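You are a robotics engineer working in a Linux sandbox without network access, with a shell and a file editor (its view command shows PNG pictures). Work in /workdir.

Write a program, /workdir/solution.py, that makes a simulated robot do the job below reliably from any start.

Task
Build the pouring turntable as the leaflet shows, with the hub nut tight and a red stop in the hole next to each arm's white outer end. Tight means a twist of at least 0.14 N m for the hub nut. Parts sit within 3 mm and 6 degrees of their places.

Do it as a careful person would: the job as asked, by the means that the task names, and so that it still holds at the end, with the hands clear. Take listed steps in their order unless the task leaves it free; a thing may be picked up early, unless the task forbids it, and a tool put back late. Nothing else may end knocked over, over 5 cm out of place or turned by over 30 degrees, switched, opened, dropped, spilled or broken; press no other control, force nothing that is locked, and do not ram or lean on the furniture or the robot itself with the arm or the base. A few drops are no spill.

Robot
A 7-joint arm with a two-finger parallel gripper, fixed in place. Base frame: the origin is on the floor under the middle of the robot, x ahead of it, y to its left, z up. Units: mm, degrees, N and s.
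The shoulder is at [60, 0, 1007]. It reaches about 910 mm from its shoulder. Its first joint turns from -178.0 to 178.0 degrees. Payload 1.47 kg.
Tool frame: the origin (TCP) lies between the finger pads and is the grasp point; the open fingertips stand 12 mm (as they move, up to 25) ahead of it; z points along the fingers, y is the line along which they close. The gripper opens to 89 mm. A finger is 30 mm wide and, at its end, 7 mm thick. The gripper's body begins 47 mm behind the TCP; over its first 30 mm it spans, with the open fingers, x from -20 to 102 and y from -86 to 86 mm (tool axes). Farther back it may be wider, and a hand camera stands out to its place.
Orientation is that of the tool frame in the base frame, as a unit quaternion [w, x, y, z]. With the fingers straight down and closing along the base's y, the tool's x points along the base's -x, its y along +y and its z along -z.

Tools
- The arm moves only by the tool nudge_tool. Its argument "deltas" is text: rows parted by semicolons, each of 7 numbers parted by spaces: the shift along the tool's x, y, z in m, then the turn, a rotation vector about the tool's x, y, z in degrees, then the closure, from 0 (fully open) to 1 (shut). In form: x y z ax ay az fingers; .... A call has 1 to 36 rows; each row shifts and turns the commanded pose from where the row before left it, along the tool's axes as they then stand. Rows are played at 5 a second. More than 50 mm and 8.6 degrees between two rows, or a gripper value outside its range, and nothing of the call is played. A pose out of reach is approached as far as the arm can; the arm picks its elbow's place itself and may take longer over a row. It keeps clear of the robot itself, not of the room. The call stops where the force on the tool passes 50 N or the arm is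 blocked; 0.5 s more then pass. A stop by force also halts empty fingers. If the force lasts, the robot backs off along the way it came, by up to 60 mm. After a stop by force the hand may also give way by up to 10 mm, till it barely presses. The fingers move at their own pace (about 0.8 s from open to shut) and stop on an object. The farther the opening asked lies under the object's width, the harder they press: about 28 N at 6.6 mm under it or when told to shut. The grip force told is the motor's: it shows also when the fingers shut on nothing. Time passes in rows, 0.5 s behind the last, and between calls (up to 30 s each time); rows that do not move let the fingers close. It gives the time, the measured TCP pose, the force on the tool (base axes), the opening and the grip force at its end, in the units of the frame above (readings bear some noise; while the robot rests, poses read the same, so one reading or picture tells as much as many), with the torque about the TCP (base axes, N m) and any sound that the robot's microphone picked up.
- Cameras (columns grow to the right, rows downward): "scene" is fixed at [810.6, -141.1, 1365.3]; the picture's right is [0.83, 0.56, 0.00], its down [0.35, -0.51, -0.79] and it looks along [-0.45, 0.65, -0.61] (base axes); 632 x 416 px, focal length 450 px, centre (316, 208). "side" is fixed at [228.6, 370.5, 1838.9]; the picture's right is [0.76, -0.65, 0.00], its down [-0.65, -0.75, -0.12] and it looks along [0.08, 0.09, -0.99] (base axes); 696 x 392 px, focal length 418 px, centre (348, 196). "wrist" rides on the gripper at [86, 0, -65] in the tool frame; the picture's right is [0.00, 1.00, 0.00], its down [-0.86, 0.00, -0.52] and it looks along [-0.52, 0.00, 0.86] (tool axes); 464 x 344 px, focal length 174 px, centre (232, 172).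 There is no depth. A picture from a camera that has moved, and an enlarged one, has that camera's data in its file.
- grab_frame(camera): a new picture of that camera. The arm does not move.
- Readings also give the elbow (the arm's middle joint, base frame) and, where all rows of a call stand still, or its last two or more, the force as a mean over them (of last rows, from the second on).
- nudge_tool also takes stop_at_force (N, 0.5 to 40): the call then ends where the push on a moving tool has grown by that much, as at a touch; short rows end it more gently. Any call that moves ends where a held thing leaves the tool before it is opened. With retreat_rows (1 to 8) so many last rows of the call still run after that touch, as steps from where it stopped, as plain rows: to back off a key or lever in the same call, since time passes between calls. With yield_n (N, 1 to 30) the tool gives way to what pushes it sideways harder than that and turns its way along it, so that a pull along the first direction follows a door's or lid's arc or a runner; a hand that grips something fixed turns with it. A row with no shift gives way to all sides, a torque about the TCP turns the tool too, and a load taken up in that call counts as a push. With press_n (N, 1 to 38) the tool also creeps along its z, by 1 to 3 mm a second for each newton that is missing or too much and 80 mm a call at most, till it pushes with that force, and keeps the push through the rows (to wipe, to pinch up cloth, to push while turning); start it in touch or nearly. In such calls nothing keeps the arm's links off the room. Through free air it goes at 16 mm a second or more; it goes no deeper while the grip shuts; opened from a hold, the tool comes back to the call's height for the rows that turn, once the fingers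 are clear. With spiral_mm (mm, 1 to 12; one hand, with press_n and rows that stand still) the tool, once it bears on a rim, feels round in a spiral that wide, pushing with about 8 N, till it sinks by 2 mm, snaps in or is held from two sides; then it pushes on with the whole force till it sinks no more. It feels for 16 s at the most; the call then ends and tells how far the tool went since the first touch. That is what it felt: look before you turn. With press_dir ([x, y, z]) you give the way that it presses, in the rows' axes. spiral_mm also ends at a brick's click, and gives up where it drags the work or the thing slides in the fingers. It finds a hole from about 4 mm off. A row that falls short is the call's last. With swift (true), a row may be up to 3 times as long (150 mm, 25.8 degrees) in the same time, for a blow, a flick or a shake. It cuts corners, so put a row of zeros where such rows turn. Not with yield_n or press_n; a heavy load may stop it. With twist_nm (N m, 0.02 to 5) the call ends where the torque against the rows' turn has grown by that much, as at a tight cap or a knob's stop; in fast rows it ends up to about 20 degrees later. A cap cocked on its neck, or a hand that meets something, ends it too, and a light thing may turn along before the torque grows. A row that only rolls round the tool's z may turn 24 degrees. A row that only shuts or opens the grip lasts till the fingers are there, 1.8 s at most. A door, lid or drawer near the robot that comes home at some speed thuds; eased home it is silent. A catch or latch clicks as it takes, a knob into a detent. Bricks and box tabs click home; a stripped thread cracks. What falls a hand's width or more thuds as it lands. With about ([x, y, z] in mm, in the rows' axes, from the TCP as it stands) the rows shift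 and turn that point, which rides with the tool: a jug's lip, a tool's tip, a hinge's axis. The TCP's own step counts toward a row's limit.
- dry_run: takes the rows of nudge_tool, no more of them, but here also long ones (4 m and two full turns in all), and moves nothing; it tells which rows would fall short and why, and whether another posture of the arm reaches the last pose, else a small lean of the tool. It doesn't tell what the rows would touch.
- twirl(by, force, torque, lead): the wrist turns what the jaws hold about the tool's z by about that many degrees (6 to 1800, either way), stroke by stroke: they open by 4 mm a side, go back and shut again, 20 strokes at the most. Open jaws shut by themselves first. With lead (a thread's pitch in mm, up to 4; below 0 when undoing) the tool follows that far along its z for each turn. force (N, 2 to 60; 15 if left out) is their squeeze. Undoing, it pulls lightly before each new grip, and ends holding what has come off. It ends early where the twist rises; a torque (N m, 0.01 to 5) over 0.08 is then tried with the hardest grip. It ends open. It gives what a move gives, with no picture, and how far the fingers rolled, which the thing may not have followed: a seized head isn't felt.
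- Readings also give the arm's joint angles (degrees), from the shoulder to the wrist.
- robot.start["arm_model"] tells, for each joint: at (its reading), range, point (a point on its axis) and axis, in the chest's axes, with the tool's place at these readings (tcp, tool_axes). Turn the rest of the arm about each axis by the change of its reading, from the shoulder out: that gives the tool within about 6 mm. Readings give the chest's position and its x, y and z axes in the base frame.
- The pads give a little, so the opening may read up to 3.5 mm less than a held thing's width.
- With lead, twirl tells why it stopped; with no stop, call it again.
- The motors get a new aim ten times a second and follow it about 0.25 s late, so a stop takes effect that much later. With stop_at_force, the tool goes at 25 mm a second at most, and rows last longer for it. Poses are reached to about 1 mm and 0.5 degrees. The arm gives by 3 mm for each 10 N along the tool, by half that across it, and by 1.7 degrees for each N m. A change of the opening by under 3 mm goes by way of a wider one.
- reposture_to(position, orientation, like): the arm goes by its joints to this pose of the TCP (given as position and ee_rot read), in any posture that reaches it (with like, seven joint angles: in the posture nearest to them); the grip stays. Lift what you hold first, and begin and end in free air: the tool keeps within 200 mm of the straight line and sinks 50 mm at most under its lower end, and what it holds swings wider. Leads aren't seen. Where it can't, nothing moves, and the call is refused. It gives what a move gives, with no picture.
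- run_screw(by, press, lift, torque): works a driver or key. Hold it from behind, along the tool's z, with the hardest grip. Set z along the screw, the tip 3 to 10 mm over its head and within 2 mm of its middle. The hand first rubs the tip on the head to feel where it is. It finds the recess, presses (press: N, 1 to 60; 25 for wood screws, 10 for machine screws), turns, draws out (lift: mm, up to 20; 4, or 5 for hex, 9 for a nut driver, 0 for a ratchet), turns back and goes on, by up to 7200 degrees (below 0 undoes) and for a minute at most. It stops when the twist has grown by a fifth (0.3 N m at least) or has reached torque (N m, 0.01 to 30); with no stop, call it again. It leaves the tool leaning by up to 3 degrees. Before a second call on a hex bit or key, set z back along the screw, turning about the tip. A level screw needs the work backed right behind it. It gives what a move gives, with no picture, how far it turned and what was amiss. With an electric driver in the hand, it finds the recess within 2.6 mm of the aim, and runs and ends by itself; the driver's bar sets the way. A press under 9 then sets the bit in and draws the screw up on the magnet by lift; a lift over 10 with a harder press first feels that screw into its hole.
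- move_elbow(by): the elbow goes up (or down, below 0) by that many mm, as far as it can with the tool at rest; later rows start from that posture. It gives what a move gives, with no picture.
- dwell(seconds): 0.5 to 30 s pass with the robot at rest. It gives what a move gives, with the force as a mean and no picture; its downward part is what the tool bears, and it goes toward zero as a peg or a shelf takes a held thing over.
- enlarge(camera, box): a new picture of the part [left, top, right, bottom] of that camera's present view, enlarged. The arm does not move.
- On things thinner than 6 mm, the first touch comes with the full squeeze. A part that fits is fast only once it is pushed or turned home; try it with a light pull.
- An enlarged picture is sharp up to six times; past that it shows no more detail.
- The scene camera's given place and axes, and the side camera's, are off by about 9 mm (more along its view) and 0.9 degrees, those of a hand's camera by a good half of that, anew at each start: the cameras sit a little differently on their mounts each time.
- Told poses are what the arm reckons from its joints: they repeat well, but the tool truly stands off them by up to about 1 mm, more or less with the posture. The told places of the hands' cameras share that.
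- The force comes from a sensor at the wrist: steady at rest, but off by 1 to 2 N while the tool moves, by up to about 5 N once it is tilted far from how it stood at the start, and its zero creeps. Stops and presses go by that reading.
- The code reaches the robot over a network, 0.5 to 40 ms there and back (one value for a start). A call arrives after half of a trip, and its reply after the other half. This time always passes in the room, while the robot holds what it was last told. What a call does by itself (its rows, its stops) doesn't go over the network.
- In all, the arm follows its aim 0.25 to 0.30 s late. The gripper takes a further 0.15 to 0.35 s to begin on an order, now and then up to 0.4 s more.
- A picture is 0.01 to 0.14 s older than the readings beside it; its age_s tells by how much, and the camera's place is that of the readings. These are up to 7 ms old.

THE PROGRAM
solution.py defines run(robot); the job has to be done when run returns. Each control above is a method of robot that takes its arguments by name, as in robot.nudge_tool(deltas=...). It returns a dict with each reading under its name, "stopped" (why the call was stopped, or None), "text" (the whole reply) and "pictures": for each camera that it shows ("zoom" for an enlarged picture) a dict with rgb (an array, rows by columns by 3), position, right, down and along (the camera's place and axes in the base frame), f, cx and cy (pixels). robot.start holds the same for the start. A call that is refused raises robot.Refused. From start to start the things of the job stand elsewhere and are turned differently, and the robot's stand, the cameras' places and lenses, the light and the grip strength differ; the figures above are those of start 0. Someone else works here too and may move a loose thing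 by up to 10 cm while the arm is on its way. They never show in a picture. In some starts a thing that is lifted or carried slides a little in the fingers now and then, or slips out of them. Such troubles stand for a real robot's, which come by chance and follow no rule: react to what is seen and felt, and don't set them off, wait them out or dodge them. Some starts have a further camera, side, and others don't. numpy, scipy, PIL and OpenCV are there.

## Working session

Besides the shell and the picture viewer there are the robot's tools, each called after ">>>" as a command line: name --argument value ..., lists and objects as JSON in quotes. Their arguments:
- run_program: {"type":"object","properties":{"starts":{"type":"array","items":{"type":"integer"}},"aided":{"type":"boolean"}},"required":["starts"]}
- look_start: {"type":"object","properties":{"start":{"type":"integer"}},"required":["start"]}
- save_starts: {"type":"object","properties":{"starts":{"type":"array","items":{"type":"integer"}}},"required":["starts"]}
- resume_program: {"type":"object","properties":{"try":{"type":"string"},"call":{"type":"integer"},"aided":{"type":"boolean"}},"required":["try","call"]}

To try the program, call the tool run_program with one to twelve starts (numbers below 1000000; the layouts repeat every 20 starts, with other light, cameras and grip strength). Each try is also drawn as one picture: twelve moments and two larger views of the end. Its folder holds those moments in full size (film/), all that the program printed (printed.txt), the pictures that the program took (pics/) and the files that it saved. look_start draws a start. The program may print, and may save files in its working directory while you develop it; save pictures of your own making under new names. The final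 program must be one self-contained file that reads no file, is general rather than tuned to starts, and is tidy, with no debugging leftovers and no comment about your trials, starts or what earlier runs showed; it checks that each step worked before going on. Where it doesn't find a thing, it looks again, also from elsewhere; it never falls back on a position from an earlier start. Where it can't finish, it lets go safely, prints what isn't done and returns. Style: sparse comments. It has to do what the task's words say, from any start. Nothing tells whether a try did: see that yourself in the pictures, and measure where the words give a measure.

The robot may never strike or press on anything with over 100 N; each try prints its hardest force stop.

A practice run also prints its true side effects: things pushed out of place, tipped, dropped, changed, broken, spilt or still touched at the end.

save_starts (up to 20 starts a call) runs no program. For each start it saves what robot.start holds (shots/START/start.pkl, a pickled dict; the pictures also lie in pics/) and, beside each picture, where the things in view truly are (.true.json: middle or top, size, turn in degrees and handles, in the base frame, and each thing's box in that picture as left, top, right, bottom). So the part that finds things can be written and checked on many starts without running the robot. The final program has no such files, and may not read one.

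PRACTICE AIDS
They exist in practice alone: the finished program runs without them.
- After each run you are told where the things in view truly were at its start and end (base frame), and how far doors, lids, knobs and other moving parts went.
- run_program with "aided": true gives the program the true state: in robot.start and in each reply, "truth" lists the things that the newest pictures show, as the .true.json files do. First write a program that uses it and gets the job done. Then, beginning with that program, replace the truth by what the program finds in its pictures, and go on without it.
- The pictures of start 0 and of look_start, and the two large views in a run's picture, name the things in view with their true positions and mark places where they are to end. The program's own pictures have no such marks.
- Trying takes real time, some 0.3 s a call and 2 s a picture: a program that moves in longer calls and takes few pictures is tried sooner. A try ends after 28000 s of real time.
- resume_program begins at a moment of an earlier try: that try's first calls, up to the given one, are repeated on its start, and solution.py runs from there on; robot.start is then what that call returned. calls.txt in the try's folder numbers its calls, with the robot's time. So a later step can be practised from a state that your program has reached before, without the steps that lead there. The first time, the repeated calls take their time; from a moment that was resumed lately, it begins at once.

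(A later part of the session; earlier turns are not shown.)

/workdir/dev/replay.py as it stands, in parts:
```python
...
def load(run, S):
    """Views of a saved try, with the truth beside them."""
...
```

View /tmp/m.png

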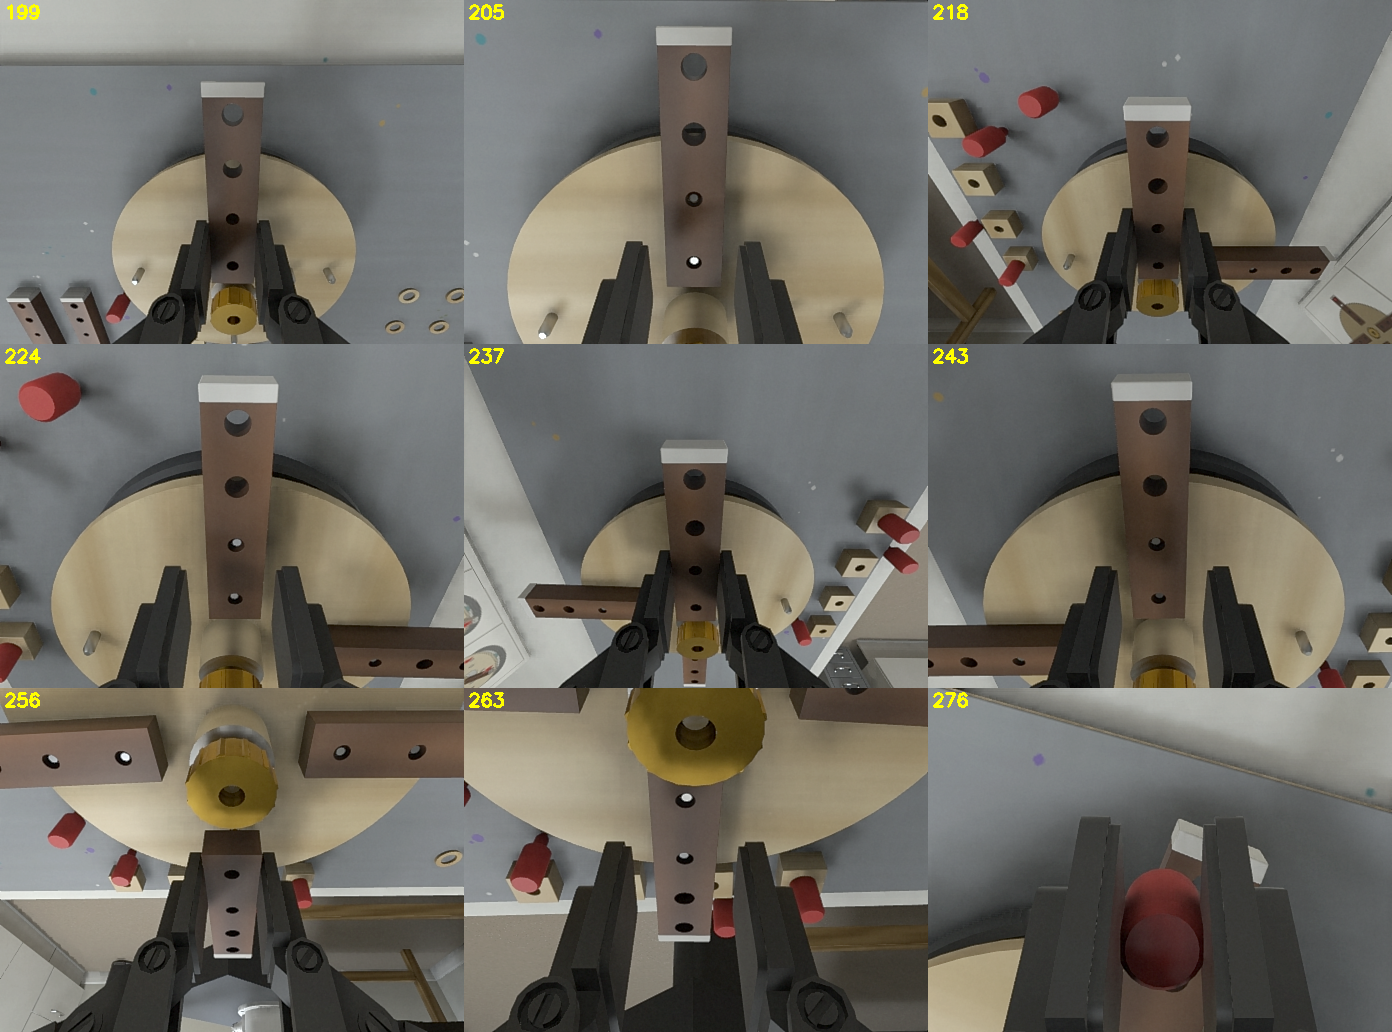

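View /workdir/runs/010_start8/film.png

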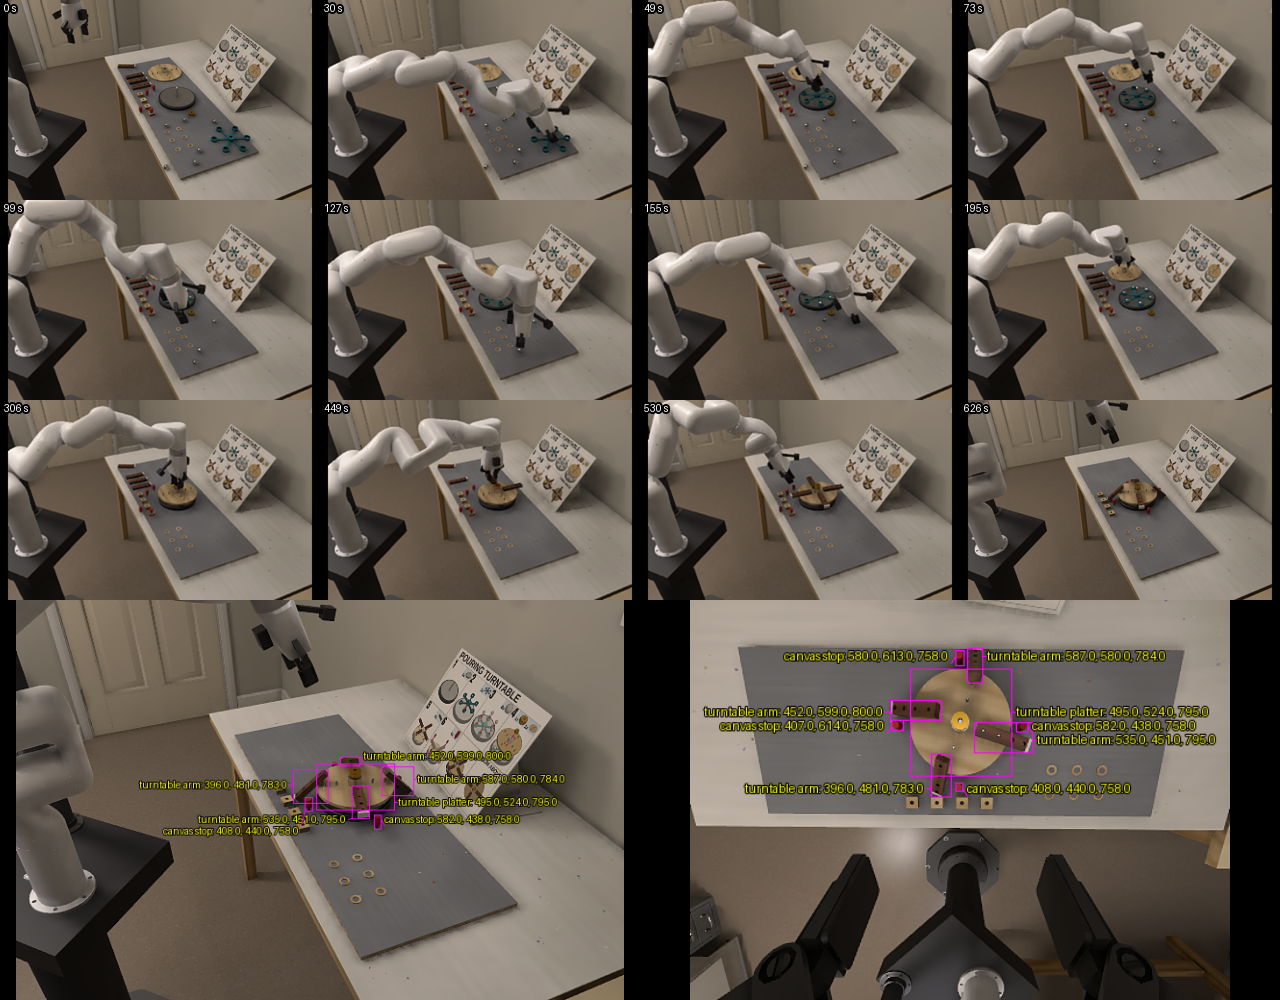

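```bash
cd /workdir/dev; cat > tl.py <<'E'
import sys,pickle,numpy as np
start,calls=pickle.load(open('/workdir/runs/%s/calls.pkl'%sys.argv[1],'rb'))
a,b=int(sys.argv[2]),int(sys.argv[3]); names=sys.argv[4:]
for k,(n,kw,rep) in list(enumerate(calls,1))[a-1:b]:
    T=[t for t in rep.get('truth',[]) if any(m in t['name'] for m in names)] if rep.get('pictures') else []
    if T: print(k,rep.get('clock'),' | '.join('%s %s y%s t%s'%(t['name'].split()[-1],t['centre'],t.get('turn',t.get('yaw')),t['tilt']) for t in T))
E
python3 - <<'E'
import pickle
start,calls=pickle.load(open('/workdir/runs/010_start8/calls.pkl','rb'))
print(calls[255][2]['truth'][:3]); print([k for k in calls[255][2]])
print([t['name'] for t in start['truth']])
E
python3 tl.py 010_start8 160 346 platter
```

```text
[{'name': 'ball cage', 'centre': [496.0, 524.0, 769.0], 'size': [163.0, 144.0, 16.0], 'yaw': -55.0, 'tilt': 0, 'foot_top_z': [761.0, 777.0]}, {'name': 'steel ball', 'centre': [563.0, 531.0, 770.0], 'size': [19.0, 19.0, 19.0], 'yaw': -127.0, 'tilt': 8, 'foot_top_z': [759.0, 781.0]}, {'name': 'steel ball', 'centre': [525.0, 585.0, 770.0], 'size': [19.0, 19.0, 19.0], 'yaw': 172.0, 'tilt': 24, 'foot_top_z': [756.0, 784.0]}]
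['stopped', 'text', '1.43 times; it has an f, cx and cy of its own', 'truth', 'pictures']
['ball cage', 'steel ball', 'steel ball', 'steel ball', 'steel ball', 'steel ball', 'steel ball', 'turntable platter', 'turntable arm', 'canvas stop', 'turntable arm', 'canvas stop', 'turntable arm', 'canvas stop', 'turntable arm', 'canvas stop']
163 None platter [495.0, 524.0, 795.0] y-45.0 t0
165 None platter [495.0, 524.0, 795.0] y-45.0 t0
167 None platter [495.0, 524.0, 795.0] y-45.0 t0
169 None platter [495.0, 524.0, 795.0] y-45.0 t0
175 None platter [495.0, 524.0, 795.0] y-45.0 t0
176 None platter [495.0, 524.0, 795.0] y-45.0 t0
186 None platter [495.0, 524.0, 795.0] y-45.0 t0
188 None platter [495.0, 524.0, 795.0] y-45.0 t0
190 None platter [495.0, 524.0, 795.0] y-45.0 t0
192 None platter [495.0, 524.0, 795.0] y-45.0 t0
198 None platter [495.0, 524.0, 795.0] y-45.0 t0
199 None platter [495.0, 524.0, 795.0] y-45.0 t0
205 None platter [495.0, 524.0, 795.0] y-44.0 t0
207 None platter [495.0, 524.0, 795.0] y-44.0 t0
209 None platter [495.0, 524.0, 795.0] y-44.0 t0
211 None platter [495.0, 524.0, 795.0] y-44.0 t0
217 None platter [495.0, 524.0, 795.0] y-44.0 t0
218 None platter [495.0, 524.0, 795.0] y-44.0 t0
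224 None platter [496.0, 524.0, 795.0] y-46.0 t0
226 None platter [496.0, 524.0, 795.0] y-46.0 t0
228 None platter [496.0, 524.0, 795.0] y-46.0 t0
230 None platter [496.0, 524.0, 795.0] y-46.0 t0
236 None platter [496.0, 524.0, 795.0] y-46.0 t0
237 None platter [496.0, 524.0, 795.0] y-46.0 t0
243 None platter [495.0, 524.0, 795.0] y-44.0 t0
245 None platter [495.0, 524.0, 795.0] y-44.0 t0
247 None platter [495.0, 524.0, 795.0] y-44.0 t0
249 None platter [495.0, 524.0, 795.0] y-44.0 t0
255 None platter [495.0, 524.0, 795.0] y-44.0 t0
256 None platter [495.0, 524.0, 795.0] y-44.0 t0
263 None platter [495.0, 524.0, 795.0] y-50.0 t0
265 None platter [495.0, 524.0, 795.0] y-50.0 t0
267 None platter [495.0, 524.0, 795.0] y-50.0 t0
269 None platter [495.0, 524.0, 795.0] y-50.0 t0
275 None platter [495.0, 524.0, 795.0] y-50.0 t0
276 None platter [495.0, 524.0, 795.0] y-50.0 t0
282 None platter [495.0, 523.0, 795.0] y-56.0 t0
284 None platter [495.0, 523.0, 795.0] y-56.0 t0
286 None platter [495.0, 523.0, 795.0] y-56.0 t0
288 None platter [495.0, 523.0, 795.0] y-56.0 t0
294 None platter [495.0, 523.0, 795.0] y-56.0 t0
295 None platter [495.0, 523.0, 795.0] y-56.0 t0
301 None platter [495.0, 523.0, 795.0] y-60.0 t0
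303 None platter [495.0, 523.0, 795.0] y-60.0 t0
305 None platter [495.0, 523.0, 795.0] y-60.0 t0
307 None platter [495.0, 523.0, 795.0] y-60.0 t0
313 None platter [495.0, 523.0, 795.0] y-60.0 t0
314 None platter [495.0, 523.0, 795.0] y-60.0 t0
320 None platter [495.0, 523.0, 795.0] y-60.0 t0
322 None platter [495.0, 523.0, 795.0] y-60.0 t0
324 None platter [495.0, 523.0, 795.0] y-60.0 t0
326 None platter [495.0, 523.0, 795.0] y-60.0 t0
332 None platter [495.0, 523.0, 795.0] y-60.0 t0
333 None platter [495.0, 523.0, 795.0] y-60.0 t0
339 None platter [495.0, 524.0, 795.0] y-61.0 t0
341 None platter [495.0, 524.0, 795.0] y-61.0 t0
342 None platter [495.0, 524.0, 795.0] y-61.0 t0
343 None platter [495.0, 524.0, 795.0] y-61.0 t0
344 None platter [495.0, 524.0, 795.0] y-61.0 t0
345 None platter [495.0, 524.0, 795.0] y-61.0 t0
346 None platter [495.0, 524.0, 795.0] y-61.0 t0
```

```bash
cd /workdir/runs; f(){ grep -E '^ *[0-9]+ +[0-9]+ ' $1/log.txt | sed 's/stopped in row \([0-9]*\): the force on the tool changed.*/F\1/; s/stopped in row 3: it sank.*/sank/' | cut -c1-200; }; f 010_start1; echo; f 010_start2 | grep -v -E 'inspect|gripped' | head -75
```

```text
 12   15 calibrated [458.9 486.9 762.3] 1.00 [-4.9 -6.  -9.3]
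 19   19 survey cage:84(e2) ball:62(e3) ball:65(e3) ball:60(e3) ball:64(e3) ball:70(e3 t0/13) ball:81(e15) ball:30(e136) plat:74(e3) hub :83(t2 z0) arm:81(e3) arm:82(e3) arm:75(e3) arm:88(e4) stop:84(
 23   26 inspect cage:84(e2) [735.3 275.2 742.3]
 23   26 plan cage 0.86 45 [-10.    0.   20.1] 20.00 [578.3  -8.9  31.1  20.8]
 25   28 pregrasp cage 0.83 [-0.1 -0.  -0. ] [-0.  -0.1 -0. ] <pic 25>
 28   33 gripped 32.00 [0.1 0.3 0.3]
 31   37 inhand cage 0.69 [-0.8 -0.1  0.2] [-0.1 -0.5 -0.4] <pic 31>
 33   45 lower [-0.3 -0.1 -0.7] [0.6 0.  0.9] F27
 34   47 pushed [ 0.   0.1 -0.7] [ 0.  -1.2  6.3] [-0.19, 0.1, 0.01] None
 37   51 check cage 0.56 [-0.6  0.5 -0.9] [-0.   0.5  0.4] <pic 37>
 41   56 inspect ball:62(e2 t0/13) ball:59(e2) hub :82(t3 z1) [518.7 147.9 742.3]
 41   56 plan ball 0.61 32 [ 7. -0. 19.] 0.00 [399.8   0.   31.1 -28.8]
 43   58 pregrasp ball 0.88 [-0.1  0.  -0. ] [-0.  0.  0.] <pic 43>
 46   63 gripped 18.80 [ 0.4 -0.2  0.5]
 50   68 inhand ball 0.85 [-1.  -0.   0.3] [ 0. -0.  0.] <pic 50>
 51   68 refit cage 0.58 [-0.1  0.1  0.3] [-0.  0.  0.] <pic 51>
 54   70 inhand ball 0.83 [-0.1 -0.   0.1] [ 0. -0.  0.] <pic 54>
 55   70 refit cage 0.58 [0.1 0.  0.2] [-0.  0.  0.] <pic 55>
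 58   72 inhand ball 0.82 [-0.  0.  0.] [ 0. -0. -0.] <pic 58>
 59   72 refit cage 0.58 [ 0.1 -0.   0.1] [-0.   0.   0.1] <pic 59>
 62   74 inhand ball 0.82 [ 0.  0. -0.] [ 0. -0.  0.] <pic 62>
 63   74 refit cage 0.56 [ 0.  -0.   0.2] [-0.  0. -0.] <pic 63>
 69   90 glint -0.09
 69   90 check ball 0.35 [ 0.4 -0.3  0. ] [ 0. -0.  0.] <pic 69>
 73   94 inspect ball:60(e3 t0/178) ball:59(e4) ball:53(e3) [591.8 384.  742.3]
 73   94 TROUBLE the ball is no longer there
 77   98 inspect ball:67(e3) ball:50(e4) hub :92(t1 z0) stop:84(e2) stop:68(e3) stop:75(e2) [413.7 358.2 742.3]
 77   98 plan ball 0.56 32 [ 0.  0. 19.] 0.00 [427.1   0.   35.1   0.3]
 79  101 pregrasp ball 0.91 [ 2.  -0.1 -0. ] [-0.  0.  0.] <pic 79>
 82  106 gripped 18.80 [ 0.1 -0.2  0.1]
 86  110 inhand ball 0.88 [-0.1 -0.   0. ] [ 0. -0.  0.] <pic 86>
 87  110 refit cage 0.58 [ 0.   0.2 -0.2] [-0.  0.  0.] <pic 87>
 90  112 inhand ball 0.88 [-0.1  0.   0.1] [ 0. -0.  0.] <pic 90>
 91  112 refit cage 0.59 [-0.1 -0.1 -0.1] [-0.  0. -0.] <pic 91>
 94  114 inhand ball 0.85 [ 0. -0. -0.] [ 0. -0.  0.] <pic 94>
 95  114 refit cage 0.59 [ 0.  0. -0.] [-0.  0.  0.] <pic 95>
 98  115 inhand ball 0.88 [-0.1  0.   0. ] [ 0. -0.  0.] <pic 98>
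 99  115 refit cage 0.59 [-0. -0. -0.] [-0.  0. -0.] <pic 99>
105  129 glint 0.27
105  129 check ball 0.36 [-0.7 -0.2  0. ] [-0. -0. -0.] <pic 105>
110  134 inspect ball:51(e2 t0/178) ball:67(e3 t0/13) ball:53(e3) ball:53(e3 t0/18) ball:54(e6) [537.2 362.6 742.3]
110  134 plan ball 0.56 32 [ 0.  0. 19.] 0.00 [522.8   0.   45.4   2.1]
112  137 pregrasp ball 0.95 [ 1.3  0.7 -0. ] [0. 0. 0.] <pic 112>
115  142 gripped 18.80 [ 0.5 -0.1  0.2]
119  147 inhand ball 0.85 [-0.8 -0.  -0.4] [ 0. -0.  0.] <pic 119>
120  147 refit cage 0.59 [-0.2 -0.1 -0.1] [-0. -0. -0.] <pic 120>
123  149 inhand ball 0.90 [-0.1  0.   0.1] [ 0. -0.  0.] <pic 123>
124  149 refit cage 0.61 [-0.3  0.1  0.1] [-0. -0. -0.] <pic 124>
127  151 inhand ball 0.90 [-0.1  0.   0. ] [ 0. -0.  0.] <pic 127>
128  151 refit cage 0.60 [ 0.3 -0.1  0. ] [-0.  0.  0.] <pic 128>
131  153 inhand ball 0.85 [-0.  0.  0.] [ 0. -0. -0.] <pic 131>
132  153 refit cage 0.60 [ 0.1 -0.1  0.1] [-0. -0. -0.] <pic 132>
138  158 glint -0.36
138  158 check ball 0.30 [ 1.7 -0.7 -0. ] [0. 0. 0.] <pic 138>
142  163 inspect ball:64(e2 t0/13) ball:46(e3 t0/178) hub :70(t9 z1) [540.4 207.4 742.3]
142  163 plan ball 0.56 32 [ 0.  0. 19.] 0.00 [447.9   0.   37.   -1.7]
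144  165 pregrasp ball 0.98 [ 0.4 -0.1 -0. ] [ 0. -0.  0.] <pic 144>
147  170 gripped 18.80 [0.1 0.  0.1]
151  174 inhand ball 0.70 [-1.3  0.   0.5] [ 0. -0.  0.] <pic 151>
152  174 refit cage 0.55 [ 0.3 -0.5 -0. ] [ 0.  -0.   0.1] <pic 152>
155  176 inhand ball 0.72 [-0.  0.  0.] [ 0. -0.  0.] <pic 155>
156  176 refit cage 0.57 [0.3 0.2 0. ] [ 0. -0.  0.] <pic 156>
159  178 inhand ball 0.70 [ 0.1 -0.  -0.1] [ 0. -0. -0.] <pic 159>
160  178 refit cage 0.56 [-0.2 -0.1 -0. ] [ 0.  -0.   0.1] <pic 160>
163  180 inhand ball 0.70 [-0.  0.  0.] [ 0. -0. -0.] <pic 163>
164  180 refit cage 0.59 [ 0.2 -0.  -0.1] [ 0. -0. -0.] <pic 164>
169  186 glint 0.81
169  186 check ball 0.37 [-0.2  0.4  0. ] [-0.  0. -0.] <pic 169>
174  191 inspect ball:32(e4 t0/18) ball:61(e2 t0/178) ball:55(e3) ball:34(e130) [612.9 418.2 742.3]
174  191 plan ball 0.56 32 [ 0.  0. 19.] 0.00 [620.4   0.   62.6   1.8]
177  195 pregrasp ball 0.94 [ 1.6  0.1 -0. ] [ 0. -0.  0.] <pic 177>
180  203 gripped 0.00 [0.  0.  0.2]
182  206 TROUBLE the grip missed the ball
187  212 inspect ball:61(e2 t0/178) ball:56(e3) [598.8 293.6 742.3]
187  212 plan ball 0.56 32 [ 0.  0. 19.] 0.00 [537.7   0.   47.4   3.5]
189  214 pregrasp ball 0.96 [ 0.8 -0.5 -0. ] [ 0. -0.  0.] <pic 189>
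192  219 gripped 18.80 [ 0.1 -0.2  0.4]
196  224 inhand ball 0.80 [-0.6 -0.  -0.2] [ 0. -0.  0.] <pic 196>
197  224 refit cage 0.57 [ 0.1  0.2 -0.1] [-0.  -0.  -0.1] <pic 197>
200  226 inhand ball 0.75 [ 0.2 -0.  -0.2] [ 0. -0.  0.] <pic 200>
201  226 refit cage 0.56 [0. 0. 0.] [-0. -0. -0.] <pic 201>
204  227 inhand ball 0.68 [ 0.  0. -0.] [ 0. -0. -0.] <pic 204>
205  227 refit cage 0.59 [ 0. -0.  0.] [-0. -0.  0.] <pic 205>
208  229 inhand ball 0.70 [-0.1  0.   0.1] [ 0. -0. -0.] <pic 208>
209  229 refit cage 0.57 [-0.1  0.  -0.1] [-0. -0. -0.] <pic 209>
214  237 glint 0.48
214  237 check ball 0.25 [-0.2 -0.3 -0. ] [-0.  0. -0.] <pic 214>
218  241 inspect ball:44(e4 t0/18) ball:60(e3) ball:31(e137) [617.  418.2 742.3]
218  241 plan ball 0.56 32 [ 0.  0. 19.] 0.00 [620.7   0.   62.7   1.7]
221  244 pregrasp ball 0.91 [ 1.   0.3 -0. ] [ 0. -0.  0.] <pic 221>
224  253 gripped 0.00 [-0.3 -0.3  0. ]
226  255 TROUBLE the grip missed the ball

 12   14 calibrated [317.  486.9 762.7] 1.00 [-3.  -2.3 -7.6]
 19   18 survey cage:85(e3) ball:70(e2) ball:49(e4) ball:64(e4) ball:69(e3) ball:81(e3) ball:75(e11) plat:77(e2) hub :84(t2 z0) arm:97(e2) arm:97(e2) arm:92(e2) arm:95(e3) stop:86(e2) stop:84(e10) sto
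 23   24 plan cage 0.76 45 [ 0.   0.  21.6] 0.00 [468.7   0.3  39.8   0.7]
 25   27 pregrasp cage 0.80 [ 0.2 -0.4 -0. ] [-0.  -0.  -0.1] <pic 25>
 31   36 inhand cage 0.80 [-0.2 -0.   0.1] [-0.1 -0.1 -0.4] <pic 31>
 33   44 lower [ 0.6 -0.1 -1.6] [-0.2 -0.5  0.3] F27
 34   45 pushed [ 0.5  0.5 -1.7] [-1.7 -2.   5.4] [-0.07, -0.12, -0.09] None
 37   49 check cage 0.69 [ 0.4  0.2 -0.4] [-0.4  0.2  0.8] <pic 37>
 41   54 plan ball 0.76 32 [ 9.  0. 19.] 8.00 [317.8  -6.6  33.5 -21.5]
 43   57 pregrasp ball 0.84 [-0.8  0.7 -0. ] [ 0. -0.  0.] <pic 43>
 49   67 inhand ball 0.87 [-0.4  0.1  0.1] [ 0. -0.  0.] <pic 49>
 50   67 refit cage 0.71 [ 0.  -0.2  0.1] [-0.  0. -0.] <pic 50>
 55   73 glint 0.52
 55   73 check ball 0.38 [-0.8 -0.2 -0. ] [0. 0. 0.] <pic 55>
 59   77 plan ball 0.56 32 [ 0.  0. 19.] 0.00 [465.1  -0.   38.8   1.9]
 61   80 pregrasp ball 0.98 [ 1.1  1.4 -0. ] [0. 0. 0.] <pic 61>
 68   88 inhand ball 0.88 [-0.6  0.   1.3] [ 0. -0.  0.] <pic 68>
 69   88 refit cage 0.66 [ 0.4  0.7 -0.2] [0.  0.  0.3] <pic 69>
 72   90 inhand ball 0.90 [-0.1  0.   0.1] [ 0. -0.  0.] <pic 72>
 73   90 refit cage 0.66 [-0.2 -0.1 -0.1] [0. 0. 0.] <pic 73>
 76   92 inhand ball 0.88 [ 0. -0. -0.] [ 0. -0.  0.] <pic 76>
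 77   92 refit cage 0.66 [ 0.   0.2 -0. ] [ 0.   0.  -0.1] <pic 77>
 80   94 inhand ball 0.85 [ 0.1 -0.  -0. ] [ 0. -0.  0.] <pic 80>
 81   94 refit cage 0.68 [ 0.1 -0.3  0. ] [0. 0. 0.] <pic 81>
 87  110 glint -0.25
 87  110 check ball 0.34 [ 0.5 -0.  -0. ] [-0.  0.  0.] <pic 87>
 92  116 plan ball 0.86 32 [ 9. -0. 19.] 8.00 [281.6   0.9  32.7   2.8]
 94  119 pregrasp ball 0.36 [-0.5 -0.5 -0. ] [-0. -0.  0.] <pic 94>
100  128 inhand ball 0.93 [-0.9  0.1  2.4] [ 0. -0.  0.] <pic 100>
101  128 refit cage 0.60 [-0.1  0.1 -0. ] [ 0.  0. -0.] <pic 101>
106  134 glint 0.43
106  134 check ball 0.48 [-1.4 -1.4 -0. ] [ 0. -0.  0.] <pic 106>
110  139 plan ball 0.60 32 [-4.  0. 19.] 0.00 [347.3  -0.   28.6  17.9]
112  142 pregrasp ball 0.91 [-0.5  0.2 -0. ] [ 0. -0.  0.] <pic 112>
119  150 inhand ball 0.85 [-0.3  0.   1. ] [ 0. -0.  0.] <pic 119>
120  150 refit cage 0.63 [-1.5  0.6  0.5] [ 0.  -0.  -0.3] <pic 120>
123  152 inhand ball 0.93 [-0.1 -0.   0.1] [ 0. -0.  0.] <pic 123>
124  152 refit cage 0.66 [ 0.5 -0.4 -0.3] [ 0. -0. -0.] <pic 124>
127  154 inhand ball 0.93 [ 0. -0. -0.] [ 0. -0.  0.] <pic 127>
128  154 refit cage 0.66 [ 0.1 -0.  -0.1] [ 0. -0. -0.] <pic 128>
131  156 inhand ball 0.94 [-0.  0.  0.] [ 0. -0.  0.] <pic 131>
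132  156 refit cage 0.67 [ 0.  -0.  -0.1] [ 0. -0. -0.] <pic 132>
138  169 glint 0.44
138  169 check ball 0.33 [-0.7 -0.2 -0. ] [-0.  0. -0.] <pic 138>
142  173 plan ball 0.56 32 [ 0.  0. 19.] 0.00 [368.2   0.   30.2   1.5]
144  176 pregrasp ball 0.95 [ 0.3 -0.3 -0. ] [ 0. -0.  0.] <pic 144>
150  185 inhand ball 0.88 [-1.4  0.1  0.6] [ 0. -0.  0.] <pic 150>
151  185 refit cage 0.61 [-0.4  0.1  0.1] [ 0.   0.  -0.1] <pic 151>
156  191 glint 0.99
156  191 check ball 0.46 [-1.2 -1.8  0. ] [-0. -0. -0.] <pic 156>
160  196 plan ball 0.58 32 [ 0.  0. 19.] 0.00 [340.8   0.   28.2  -2.3]
162  198 pregrasp ball 0.96 [ 1.9  1.8 -0. ] [ 0. -0.  0.] <pic 162>
168  208 inhand ball 0.75 [-1.7  0.1  0.4] [ 0. -0.  0.] <pic 168>
169  208 refit cage 0.68 [ 0.2 -0.7 -0. ] [-0.  -0.  -0.1] <pic 169>
174  215 glint 0.92
174  215 check ball 0.34 [-0.   0.7  0. ] [-0. -0. -0.] <pic 174>
178  219 plan platter 0.41 45 [-10.    0.   17.1] 20.00 [598.5  10.8  36.4 -25.5]
180  222 pregrasp platter 0.61 [-0.3  0.7 -0. ] [-0.1 -0.1  0.2] <pic 180>
186  232 inhand platter 0.60 [-1.6  0.1  0.6] [-2.3 -0.4  6.3] <pic 186>
188  236 inhand platter 0.64 [-0.1  0.   0.1] [0.1 0.  0.1] <pic 188>
190  242 lower [0.7 1.6 0. ] [-0.1 -0.1 -0.9] F20
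191  243 pushed [ 0.9  1.8 -0.2] [ 0.2 -0.4  3.8] [-0.1, 0.14, 0.01] None
194  247 check platter 0.60 [-0.1  0.8 -0.5] [-0.3  0.1 -6.6] <pic 194>
198  252 plan hub nut 0.22 43 [ 0.   0.  18.7] 0.00 [296.7  -2.6  25.6 -58.1]
200  255 pregrasp hub nut 0.79 [-0.7  0.2 -0.8] [1.5 0.9 0. ] <pic 200>
206  264 inhand hub nut 0.83 [-0.7  0.1  0.9] [ 0.1 -1.   0. ] <pic 206>
207  264 refit platter 0.53 [ 0.3 -0.7  0. ] [0. 0. 0.] <pic 207>
209  267 lower [-0.   0.4  2.3] [-0.6 -0.8 -0.2] F5
210  275   stopped nudge_tool sank
210  275 spiral [-0.3 -2.  -1.3] [-0.9 -0.9  0.2] clock: 275.0
211  277 pushed [ 0.1  0.  -1.3] [-1.9 -2.   4. ] [-0.01, -0.05, 0.0] None
212  342 twirl clock: 341.6
213  403 twirl clock: 402.7
214  427   stopped twirl the twist at the wrist rose to the torque asked for
214  427 twirl clock: 427.2
```

```bash
cd /workdir/dev; cat > cl.py <<'E'
import sys,pickle,numpy as np,re
np.set_printoptions(precision=1,suppress=True,linewidth=200)
start,calls=pickle.load(open('/workdir/runs/%s/calls.pkl'%sys.argv[1],'rb'))
a,b=int(sys.argv[2]),int(sys.argv[3])
for k,(n,kw,rep) in list(enumerate(calls,1))[a-1:b]:
    if 'position' not in rep: continue
    D=np.array([[float(v) for v in r.split()] for r in kw['deltas'].split(';')]) if 'deltas' in kw else np.zeros((0,7))
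    extra=[l for l in rep['text'].split('\n') if not re.match(r'(clock|position|ee_rot|contact_force|mean force|ft_torque|opening|finger_force|joint angles|elbow|chest|joints allow)',l)]
    print(k,rep['clock'],n[:5],len(D),D[:,:3].sum(0)*1000,D[:,3:6].sum(0),{k:v for k,v in kw.items() if k not in('deltas','press_dir')},rep['position'],'F',rep['contact_force'],rep['opening'],[round(j) for j in rep['joint angles']],' '.join(extra)[:260])
E
python3 cl.py 010_start1 44 69; python3 cl.py 010_start1 174 183
```

```text
44 59.4 nudge 2 [ 1.7 -0.1  9.4] [-0.2  0.1  0.2] {} [516.6, 135.1, 789.3] F [0.1, -0.1, 0.4] 32.5 [134, -39, -115, 123, -49, 50, 5] 
45 61.7 nudge 9 [ 0.  0. 30.] [0. 0. 0.] {'stop_at_force': 5} [516.9, 135.8, 758.3] F [0.2, 0.0, 0.3] 32.5 [138, -42, -120, 123, -53, 47, 8] 
46 63.1 nudge 2 [0. 0. 0.] [0. 0. 0.] {} [516.8, 135.8, 758.3] F [0.4, -0.2, 0.5] 18.8 [138, -42, -120, 123, -53, 47, 8] 
47 64.5 nudge 4 [ -0.  -0. -25.] [0. 0. 0.] {} [517.0, 135.2, 783.2] F [0.3, 0.0, -0.1] 18.8 [135, -40, -116, 123, -50, 49, 6] 
48 67.0 nudge 15 [ 299.  -278.2  -36.7] [ 0.3 -0.3 -9.9] {} [494.3, 426.0, 871.5] F [0.4, 0.2, -0.3] 18.8 [176, -71, -94, 84, -70, 89, 24] out of reach, approached as far as the arm can: row 9 (row 9: joint 1 at its end (1 is at the shoulder); short by 27.0 mm and 0.0 degrees)
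49 67.8 nudge 5 [ 89.7 -76.3  50.9] [ 0.2 -0.1 -0.4] {} [495.5, 426.3, 871.6] F [0.3, 0.2, 0.0] 18.8 [175, -72, -92, 84, -71, 90, 24] out of reach, approached as far as the arm can: row 1 (row 1: joint 1 at its end (1 is at the shoulder); short by 42.0 mm and 0.0 degrees)
52 68.9 nudge 8 [ 90.1 -77.   50.6] [ 0.1 -0.1 -0.4] {} [495.4, 426.3, 872.3] F [0.2, 0.2, -0.2] 18.8 [176, -72, -92, 84, -71, 90, 24] out of reach, approached as far as the arm can: row 2 (row 2: joint 1 at its end (1 is at the shoulder); short by 40.0 mm and 0.0 degrees)
53 69.7 nudge 5 [ 89.9 -77.2  51.3] [ 0.1 -0.1 -0.4] {} [495.4, 426.3, 872.2] F [0.0, -0.1, -0.2] 18.8 [176, -72, -92, 84, -71, 90, 24] out of reach, approached as far as the arm can: row 1 (row 1: joint 1 at its end (1 is at the shoulder); short by 43.0 mm and 0.0 degrees)
56 70.8 nudge 8 [ 90.3 -76.8  51. ] [ 0.1 -0.1 -0.4] {} [495.4, 426.3, 872.2] F [0.2, 0.1, -0.1] 18.8 [176, -72, -92, 84, -71, 90, 24] out of reach, approached as far as the arm can: row 2 (row 2: joint 1 at its end (1 is at the shoulder); short by 40.0 mm and 0.0 degrees)
57 71.6 nudge 5 [ 90. -77.  51.] [ 0.1 -0.1 -0.4] {} [495.4, 426.3, 872.2] F [-0.1, 0.0, 0.1] 18.8 [176, -72, -92, 84, -71, 90, 24] out of reach, approached as far as the arm can: row 1 (row 1: joint 1 at its end (1 is at the shoulder); short by 43.0 mm and 0.0 degrees)
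60 72.7 nudge 8 [ 90.4 -76.8  50.8] [ 0.1 -0.1 -0.5] {} [495.4, 426.3, 872.2] F [-0.1, 0.1, -0.3] 18.8 [176, -72, -92, 84, -71, 90, 24] out of reach, approached as far as the arm can: row 2 (row 2: joint 1 at its end (1 is at the shoulder); short by 40.0 mm and 0.0 degrees)
61 73.5 nudge 5 [ 90.1 -77.   50.8] [ 0.1 -0.1 -0.5] {} [495.4, 426.2, 872.2] F [-0.1, -0.1, -0.3] 18.8 [176, -72, -92, 84, -71, 90, 24] out of reach, approached as far as the arm can: row 1 (row 1: joint 1 at its end (1 is at the shoulder); short by 43.0 mm and 0.0 degrees)
64 74.4 nudge 19 [ 91.2 -77.1  62. ] [ 0.1 -0.1 -0.4] {} [495.4, 426.3, 872.2] F [-0.1, 0.1, -0.4] 18.8 [176, -72, -92, 84, -71, 90, 24] out of reach, approached as far as the arm can: row 1 (row 1: joint 1 at its end (1 is at the shoulder); short by 7.0 mm and 0.0 degrees)
65 82.2 nudge 36 [ 58.5 -49.6  46.3] [ 0.1 -0.  -0.3] {'stop_at_force': 3} [518.5, 433.4, 853.4] F [0.2, -0.2, 0.2] 18.8 [175, -76, -92, 82, -76, 86, 29] 
66 87.0 nudge 21 [ 32.6 -27.4  25.7] [ 0.  -0.  -0.2] {'stop_at_force': 3} [536.3, 433.7, 843.7] F [0.2, -0.1, 0.0] 18.8 [175, -78, -92, 80, -78, 85, 31] 
67 88.3 nudge 2 [0. 0. 0.] [0. 0. 0.] {} [536.3, 433.7, 843.7] F [0.5, -0.1, 0.3] 26.4 [175, -78, -92, 80, -78, 85, 31] 
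68 89.5 nudge 7 [  3.   -1.3 -39.9] [0. 0. 0.] {} [538.0, 432.1, 859.4] F [0.2, 0.1, 0.1] 26.0 [175, -75, -93, 80, -76, 85, 31] out of reach, approached as far as the arm can: row 3 (row 3: joint 1 at its end (1 is at the shoulder); short by 8.0 mm and 0.0 degrees)
175 193.8 nudge 7 [46.8  1.3 96.3] [ -0.4 -24.3   1.9] {} [601.1, 407.9, 879.8] F [0.0, -0.6, 0.1] 31.6 [175, -76, -90, 73, -81, 86, 33] out of reach, approached as far as the arm can: row 3 (row 3: joint 1 at its end (1 is at the shoulder); short by 20.0 mm and 8.0 degrees)
176 194.6 nudge 4 [11.1  0.3 70.7] [-0.1 -8.3  0.3] {} [602.1, 407.2, 878.1] F [0.2, -0.5, 0.2] 31.6 [175, -75, -92, 73, -80, 85, 32] out of reach, approached as far as the arm can: row 1 (row 1: joint 1 at its end (1 is at the shoulder); short by 34.0 mm and 4.0 degrees)
178 195.4 nudge 3 [11.6 -0.9 80.1] [-0.1 -8.3  0.4] {} [602.7, 406.7, 876.9] F [0.0, -0.3, 0.4] 31.6 [176, -75, -92, 72, -79, 86, 32] out of reach, approached as far as the arm can: row 1 (row 1: joint 1 at its end (1 is at the shoulder); short by 39.0 mm and 4.0 degrees)
179 201.8 nudge 29 [ 12.5  -1.6 108.3] [-0.3 -7.8  0.3] {'stop_at_force': 5} [624.5, 386.4, 817.9] F [0.1, 0.1, 0.2] 31.6 [176, -82, -93, 68, -83, 85, 33] 
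180 203.3 nudge 2 [0. 0. 0.] [0. 0. 0.] {} [624.5, 386.4, 817.9] F [0.0, 0.0, 0.2] 0.0 [176, -82, -93, 68, -83, 85, 33] 
181 204.9 nudge 2 [0. 0. 0.] [0. 0. 0.] {} [624.5, 386.4, 817.9] F [0.0, -0.2, 0.5] 32.0 [176, -82, -93, 68, -83, 85, 33] 
182 206.1 nudge 7 [  3.7  -0.6 -39.8] [0. 0. 0.] {} [624.9, 384.7, 836.2] F [0.1, 0.0, 0.1] 32.0 [176, -80, -92, 68, -82, 86, 32] out of reach, approached as far as the arm can: row 3 (row 3: joint 1 at its end (1 is at the shoulder); short by 6.0 mm and 0.0 degrees)
183 208.1 nudge 6 [-116.4  -46.6  -82.5] [-1.4 13.4  2.2] {} [625.5, 383.7, 847.7] F [-0.1, -0.1, -0.1] 88.8 [175, -80, -92, 68, -82, 87, 32] out of reach, approached as far as the arm can: row 1 (row 1: joint 1 at its end (1 is at the shoulder); short by 24.0 mm and 0.0 degrees)
```

```bash
cd /workdir/dev; python3 - <<'E'
import pickle,numpy as np
for run in ['010_start1','010_start2','010_start16','010_start8']:
    start,calls=pickle.load(open('/workdir/runs/%s/calls.pkl'%run,'rb'))
    print(run, start['position'], start['joint angles'])
    out=[]
    for k,(n,kw,rep) in enumerate(calls,1):
        if 'position' in rep and len(kw.get('deltas','').split(';'))>9 and 'stop_at_force' not in kw and (k<100):
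            p=np.array(rep['position']); j=rep['joint angles']
            out.append('%d b%.0f r%.0f z%.0f [%.0f %.0f %.0f]'%(k,np.degrees(np.arctan2(p[1],p[0]-60)),np.hypot(p[0]-60,p[1]),p[2],*j[:3]))
    print('; '.join(out))
    print('short:',[k for k,(n,kw,rep) in enumerate(calls,1) if 'out of reach' in rep.get('text','')])
print(start['arm_model'])
E
```

```text
010_start1 [61.5, 387.6, 1079.2] [88.2, -17.6, 1.3, 116.5, 0.4, 81.2, -90.7]
1 b53 r470 z1100 [52 -24 2]; 4 b54 r622 z901 [58 33 -7]; 7 b50 r609 z926 [72 17 -24]; 10 b47 r622 z900 [74 39 -38]; 13 b52 r501 z1102 [94 -14 -36]; 20 b31 r693 z889 [61 36 -33]; 30 b50 r631 z869 [94 38 -47]; 48 b44 r608 z872 [176 -71 -94]; 64 b44 r609 z872 [176 -72 -92]; 84 b46 r601 z872 [175 -73 -90]
short: [48, 49, 52, 53, 56, 57, 60, 61, 64, 68, 84, 85, 88, 89, 92, 93, 96, 97, 100, 104, 106, 117, 118, 121, 122, 125, 126, 129, 130, 133, 134, 135, 137, 149, 150, 153, 154, 157, 158, 161, 162, 165, 166, 168, 170, 175, 176, 178, 182, 183, 194, 195, 198, 199, 202, 203, 206, 207, 210, 211, 219, 220, 222, 226]
010_start2 [61.1, 379.8, 1087.2] [88.2, -18.9, 1.4, 116.3, 0.3, 82.7, -90.5]
1 b68 r470 z1100 [60 -24 7]; 4 b66 r541 z900 [67 17 -2]; 7 b62 r529 z926 [72 2 -10]; 10 b58 r541 z900 [75 18 -19]; 13 b67 r429 z1102 [87 -25 -12]; 30 b62 r550 z868 [86 23 -26]; 38 b38 r312 z912 [69 -38 -29]; 48 b59 r604 z822 [92 43 -42]; 66 b54 r560 z872 [176 -70 -90]; 82 b54 r564 z873 [176 -70 -90]; 88 b73 r278 z910 [138 -73 -52]; 99 b55 r551 z821 [175 -75 -92]
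short: [66, 67, 70, 71, 74, 75, 78, 79, 82, 117, 118, 121, 122, 125, 126, 129, 130, 133]
010_start16 [432.3, 176.1, 989.1] [70.0, -15.8, -40.9, 125.5, -11.1, 67.1, -145.3]
1 b63 r470 z1100 [59 -24 3]; 4 b66 r549 z901 [72 19 -6]; 7 b62 r537 z926 [74 3 -12]; 10 b58 r549 z900 [78 20 -22]; 13 b67 r430 z1100 [91 -25 -16]; 30 b62 r551 z866 [84 24 -24]; 48 b60 r617 z820 [81 41 -27]; 56 b71 r272 z907 [93 -47 -20]; 66 b67 r594 z818 [98 40 -39]; 74 b34 r327 z908 [81 -41 -44]; 88 b55 r569 z819 [94 39 -46]
short: [106, 107, 110, 111, 114, 115, 118, 119, 122, 123, 124, 165, 166, 168, 169]
010_start8 [81.8, 378.6, 1068.6] [85.5, -19.3, 1.0, 119.7, 0.3, 79.7, -93.6]
1 b54 r470 z1100 [50 -24 3]; 4 b54 r673 z901 [54 46 -1]; 7 b50 r661 z927 [69 26 -21]; 10 b47 r673 z901 [67 51 -36]; 13 b52 r552 z1101 [84 -2 -31]; 20 b33 r790 z882 [52 52 -26]; 30 b50 r680 z868 [96 48 -51]; 38 b24 r503 z901 [90 4 -66]; 48 b52 r749 z824 [72 61 -36]; 66 b46 r728 z821 [63 63 -36]; 74 b25 r616 z894 [79 35 -59]; 84 b56 r698 z820 [73 63 -38]; 92 b30 r633 z894 [80 36 -55]
short: []
{'at': [85.54, -19.31, 0.96, 119.69, 0.34, 79.68, -93.64], 'range': [[-175.0, 175.0], [-116.0, 118.0], [-175.0, 175.0], [-3.0, 181.0], [-175.0, 175.0], [-95.0, 178.0], [-175.0, 175.0]], 'point': [[60.0, 0.0, 0.0], [60.0, 0.0, 0.0], [52.5, -96.6, 276.5], [55.4, -47.2, 293.9], [77.1, 303.0, 308.4], [77.1, 303.0, 308.4], [81.8, 378.8, 211.3]], 'axis': [[0.0, 0.0, 1.0], [-0.997, 0.0777, 0.0], [-0.0257, -0.3298, 0.9437], [-0.9981, 0.0619, -0.0056], [0.0619, 0.9817, -0.1802], [-0.998, 0.0629, 0.0003], [-0.0004, -0.0011, -1.0]], 'slides': [False, False, False, False, False, False, False], 'tcp': [81.8, 378.6, 61.5], 'tool_axes': [[-1.0, -0.0005, 0.0004], [-0.0005, 1.0, -0.0011], [-0.0004, -0.0011, -1.0]]}
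```

```bash
cd /workdir/runs; f(){ grep -E '^ *[0-9]+ +[0-9]+ ' $1/log.txt | sed 's/stopped in row \([0-9]*\): the force on the tool changed.*/F\1/; s/stopped in row 3: it sank.*/sank/' | cut -c1-150; }; f 010_start2 | grep -v -E 'inspect|gripped|pregrasp' | awk '$1>214'; cd ../dev; python3 tl.py 010_start8 263 282 "arm" | sed -n '1p;$p' | cut -c1-300;  python3 tl.py 010_start2 214 400 "arm" stop platter | awk '{k=$0; sub(/^[0-9]+ None/,"",k); if(k!=p)print; p=k}' | sed 's/\.0//g' | tail -9 | cut -c1-400
```

```text
217  430 check hub nut 0.70 [-0.7 -0.4 -0.6] [-0.8 -0.3  0. ] <pic 217>
221  437 plan arm 0.93 37 [-10.    0.   23.4] 0.00 [ 502.3    3.5   39.  -121.5]
229  453 inhand arm 0.97 [ 0.4 -0.1  0.7] [ 2.8 -0.2 -0.1] <pic 229>
230  453 refit platter 0.68 [-0.2 -0.1  0.1] [ 0.   0.  -0.1] <pic 230>
232  457 lower [0.4 0.6 0.4] [-0.6 -0.7  0.2] F8
233  459 pushed [ 0.2  1.3 -1. ] [-4.7 -6.2 14.9] [-0.1, 0.0, 0.09] None
236  463 check arm 0.93 [0.  1.1 0.2] [-1.  -1.2  0.1] <pic 236>
240  467 plan arm 0.79 37 [ 0.   0.  23.4] 0.00 [431.7   1.7  34.9  39.7]
248  480 inhand arm 0.97 [-0.6 -0.1  0.6] [-0.2 -0.1 -0.1] <pic 248>
249  480 refit platter 0.74 [ 0.6 -0.   0.1] [-0.   0.   1.5] <pic 249>
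251  484 lower [-0.3  0.  -1.8] [-0.7 -0.5  2.7] None
252  485 pushed [ 1.1  2.  -3.9] [-2.3 -5.3 15.3] [0.0, 0.01, -0.25] None
255  490 check arm 0.89 [ 1.7  1.8 -2.9] [-2.  -0.5 -0.3] <pic 255>
259  494 plan arm 0.81 37 [ 0.   0.  21.9] 0.00 [473.8   1.   39.4  45. ]
267  507 inhand arm 0.98 [ 0.3 -0.1 -0.5] [ 0.4  0.3 -0.1] <pic 267>
268  507 refit platter 0.83 [-0.6  0.3  0.3] [-0.  -0.  -3.3] <pic 268>
270  508 inhand arm 0.98 [-0.   0.   0.1] [-0.4 -0.   0. ] <pic 270>
271  508 refit platter 0.81 [-0.  -0.2  0.1] [-0.  -0.   0.6] <pic 271>
273  512 lower [ 0.1  0.5 -0.8] [-0.5 -0.4  3.5] None
274  514 pushed [ 1.4  1.7 -1.1] [-0.3 -2.4 14. ] [-0.11, -0.08, 0.12] None
277  518 check arm 0.95 [1.3 1.2 1.6] [-1.8 -1.   0.3] <pic 277>
281  524 plan arm 1.81 37 [ 0.   0.  21.9] 0.00 [562.6   0.4  51.4 -12.1]
289  538 inhand arm 0.96 [ 0.6 -0.1 -0.6] [-0.2  0.4  0.2] <pic 289>
290  538 refit platter 0.72 [ 0.3 -0.3 -0.2] [-0.  -0.   0.9] <pic 290>
292  542 lower [-0.1 -0.6 -0.3] [-0.1 -0.4  0.4] F8
293  543 pushed [-0.2  0.5 -1. ] [-2.8 -4.5 14.7] [-0.2, 0.1, -0.06] None
296  547 check arm 0.91 [-0.1  1.3 -0.7] [-0.4  0.3 -0.2] <pic 296>
300  555 plan stop 0.35 29 [ 0.  0. 19.] 0.00 [312.3   2.4  27.4   0.6]
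308  567 inhand stop 0.85 [-0.9  0.   0.4] [-0.1  0.3  0. ] <pic 308>
309  567 refit arm 0.87 [ 2.6 -0.8  0.5] [ 0.   0.  -1.9] <pic 309>
311  569 inhand stop 0.83 [-0. -0.  0.] [-0. -0.  0.] <pic 311>
312  569 refit arm 0.86 [-0.1 -1.  -0. ] [ 0.  0. -0.] <pic 312>
314  572 lower [-0.1  0.3 -2.3] [-1.3 -1.3  2.7] None
315  574 pushed [-0.2  1.6 -6.7] [-3.1 -2.5 10.8] [-0.14, 0.13, 0.0] None
318  578 check stop 0.78 [-1.9 -1.5 -3.7] [-2.4  7.8 -0.7] <pic 318>
322  583 plan stop 0.25 29 [ 0.  0. 19.] 0.00 [444.7   1.2  38.4   2.5]
330  593 inhand stop 0.80 [-2.   0.1  2.8] [ 0.1  0.7 -0. ] <pic 330>
331  593 refit arm 0.70 [-0.  -2.1  1.1] [ 0.  -0.   1.3] <pic 331>
333  597 lower [ 0.2 -0.2 -2.1] [-2.2  0.7  1.3] None
334  598 pushed [ 0.1  2.8 -9.7] [-2.3  1.3 11.6] [-0.06, -0.22, -0.03] None
337  603 check stop 0.11 [ 0.4 10.4  7.6] [ 9.7 -0.1  0.2] <pic 337>
341  608 plan stop 0.33 29 [10.  0. 19.] 0.00 [306.6   3.7  29.5  43.6]
349  621 inhand stop 0.87 [-1.5  0.   0.6] [0.  0.5 0. ] <pic 349>
350  621 refit arm 0.95 [-1.1 -1.3  0.5] [-0.  -0.  -0.6] <pic 350>
352  625 lower [-0.2  0.4 -2.7] [ 0.8 -1.7  0.2] None
353  626 pushed [  4.2   1.7 -11.1] [ 3.3 -4.1 12.8] [0.25, -0.01, -0.05] None
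356  631 check stop 0.78 [ 1.5  2.1 -6. ] [2.2 0.4 0.1] <pic 356>
360  635 plan stop 0.41 29 [10.  0. 19.] 10.00 [309.8   7.2  37.8  15.3]
368  647 inhand stop 0.91 [-0.4  0.  -1.3] [ 0.5 -0.2 -0.1] <pic 368>
369  647 refit arm 0.98 [ 1.  -2.2 -0.4] [ 0.  -0.   1.5] <pic 369>
371  649 inhand stop 0.85 [ 0.2  0.  -0.2] [-0.2 -0.1  0. ] <pic 371>
372  649 refit arm 0.98 [-0.1  0.1 -0.1] [ 0.  -0.   0.2] <pic 372>
374  652 lower [-0.1  0.8 -2.4] [-2.  -1.1  2.1] None
375  654 pushed [ -1.8  -0.6 -14.9] [-4.4 -4.3  5.2] [0.06, -0.11, 0.0] None
378  659 check stop 0.31 [-3.8 -4.4 -8. ] [ 1.5 -2.5  0. ] <pic 378>
385  661 survey 
263 None arm [432.0, 470.0, 795.0] y-138.0 t0 | arm [559.0, 577.0, 795.0] y39.0 t0 | arm [548.0, 460.0, 795.0] y-51.0 t0 | arm [441.0, 587.0, 795.0] y131.0 t0
282 None arm [427.0, 476.0, 795.0] y-144.0 t0 | arm [583.0, 585.0, 784.0] y38.0 t47 | arm [541.0, 455.0, 795.0] y-57.0 t0 | arm [448.0, 592.0, 795.0] y125.0 t0
311 None platter [319, 488, 795] y-46 t0 | arm [259, 430, 795] y-135 t0 | stop [163, 511, 758] y-9 t0 | arm [379, 546, 795] y43 t0 | stop [407, 574, 834] y-95 t2 | arm [376, 428, 795] y-47 t0 | stop [185, 366, 758] y79 t0 | arm [260, 547, 795] y135 t0 | stop [193, 326, 747] y131 t0
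318 None platter [318, 487, 795] y-46 t0 | arm [259, 430, 795] y-135 t0 | stop [163, 511, 758] y-9 t0 | arm [378, 545, 797] y44 t7 | stop [408, 573, 804] y-99 t7 | arm [375, 428, 795] y-47 t0 | stop [185, 366, 758] y79 t0 | arm [260, 546, 795] y136 t0 | stop [193, 326, 747] y131 t0
330 None platter [318, 487, 795] y-46 t0 | arm [259, 430, 795] y-135 t0 | stop [230, 575, 828] y-11 t2 | arm [378, 545, 797] y44 t7 | stop [408, 573, 804] y-99 t7 | arm [375, 428, 795] y-47 t0 | stop [185, 366, 758] y79 t0 | arm [260, 546, 795] y136 t0 | stop [193, 326, 747] y131 t0
337 None platter [318, 488, 795] y-45 t2 | arm [259, 430, 795] y-135 t2 | stop [230, 576, 799] y-5 t12 | arm [378, 546, 796] y45 t7 | stop [406, 575, 803] y-98 t7 | arm [376, 428, 798] y-47 t2 | stop [185, 366, 758] y79 t0 | arm [259, 547, 795] y135 t12 | stop [193, 326, 747] y131 t0
349 None platter [318, 488, 795] y-45 t2 | arm [259, 430, 795] y-135 t2 | stop [230, 576, 799] y-5 t12 | arm [378, 546, 796] y45 t7 | stop [406, 575, 803] y-98 t7 | arm [376, 428, 798] y-47 t2 | stop [403, 400, 838] y107 t2 | arm [259, 547, 795] y135 t12 | stop [193, 326, 747] y131 t0
356 None platter [318, 488, 795] y-44 t0 | arm [260, 429, 795] y-134 t0 | stop [228, 575, 803] y-4 t10 | arm [376, 547, 797] y47 t7 | stop [405, 577, 804] y-96 t7 | arm [377, 430, 795] y-46 t0 | stop [405, 402, 807] y105 t0 | arm [258, 546, 798] y136 t10 | stop [193, 326, 747] y131 t0
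368 None platter [318, 488, 795] y-44 t0 | arm [260, 429, 795] y-134 t0 | stop [228, 575, 803] y-4 t10 | arm [376, 547, 797] y47 t7 | stop [405, 577, 804] y-96 t7 | arm [377, 430, 795] y-46 t0 | stop [405, 402, 807] y105 t0 | arm [258, 546, 798] y136 t10 | stop [229, 403, 836] y152 t1
371 None platter [318, 488, 795] y-44 t0 | arm [260, 429, 795] y-134 t0 | stop [228, 575, 803] y-4 t10 | arm [376, 547, 797] y47 t7 | stop [405, 577, 804] y-96 t7 | arm [377, 430, 795] y-46 t0 | stop [405, 402, 807] y105 t0 | arm [258, 546, 798] y136 t10 | stop [230, 400, 834] y133 t0
378 None platter [319, 488, 795] y-45 t0 | arm [259, 428, 799] y-133 t21 | stop [229, 575, 803] y-4 t9 | arm [377, 547, 796] y46 t7 | stop [406, 577, 804] y-97 t7 | arm [377, 430, 795] y-46 t0 | stop [405, 401, 807] y104 t0 | arm [259, 547, 798] y136 t9 | stop [230, 397, 795] y129 t21
```

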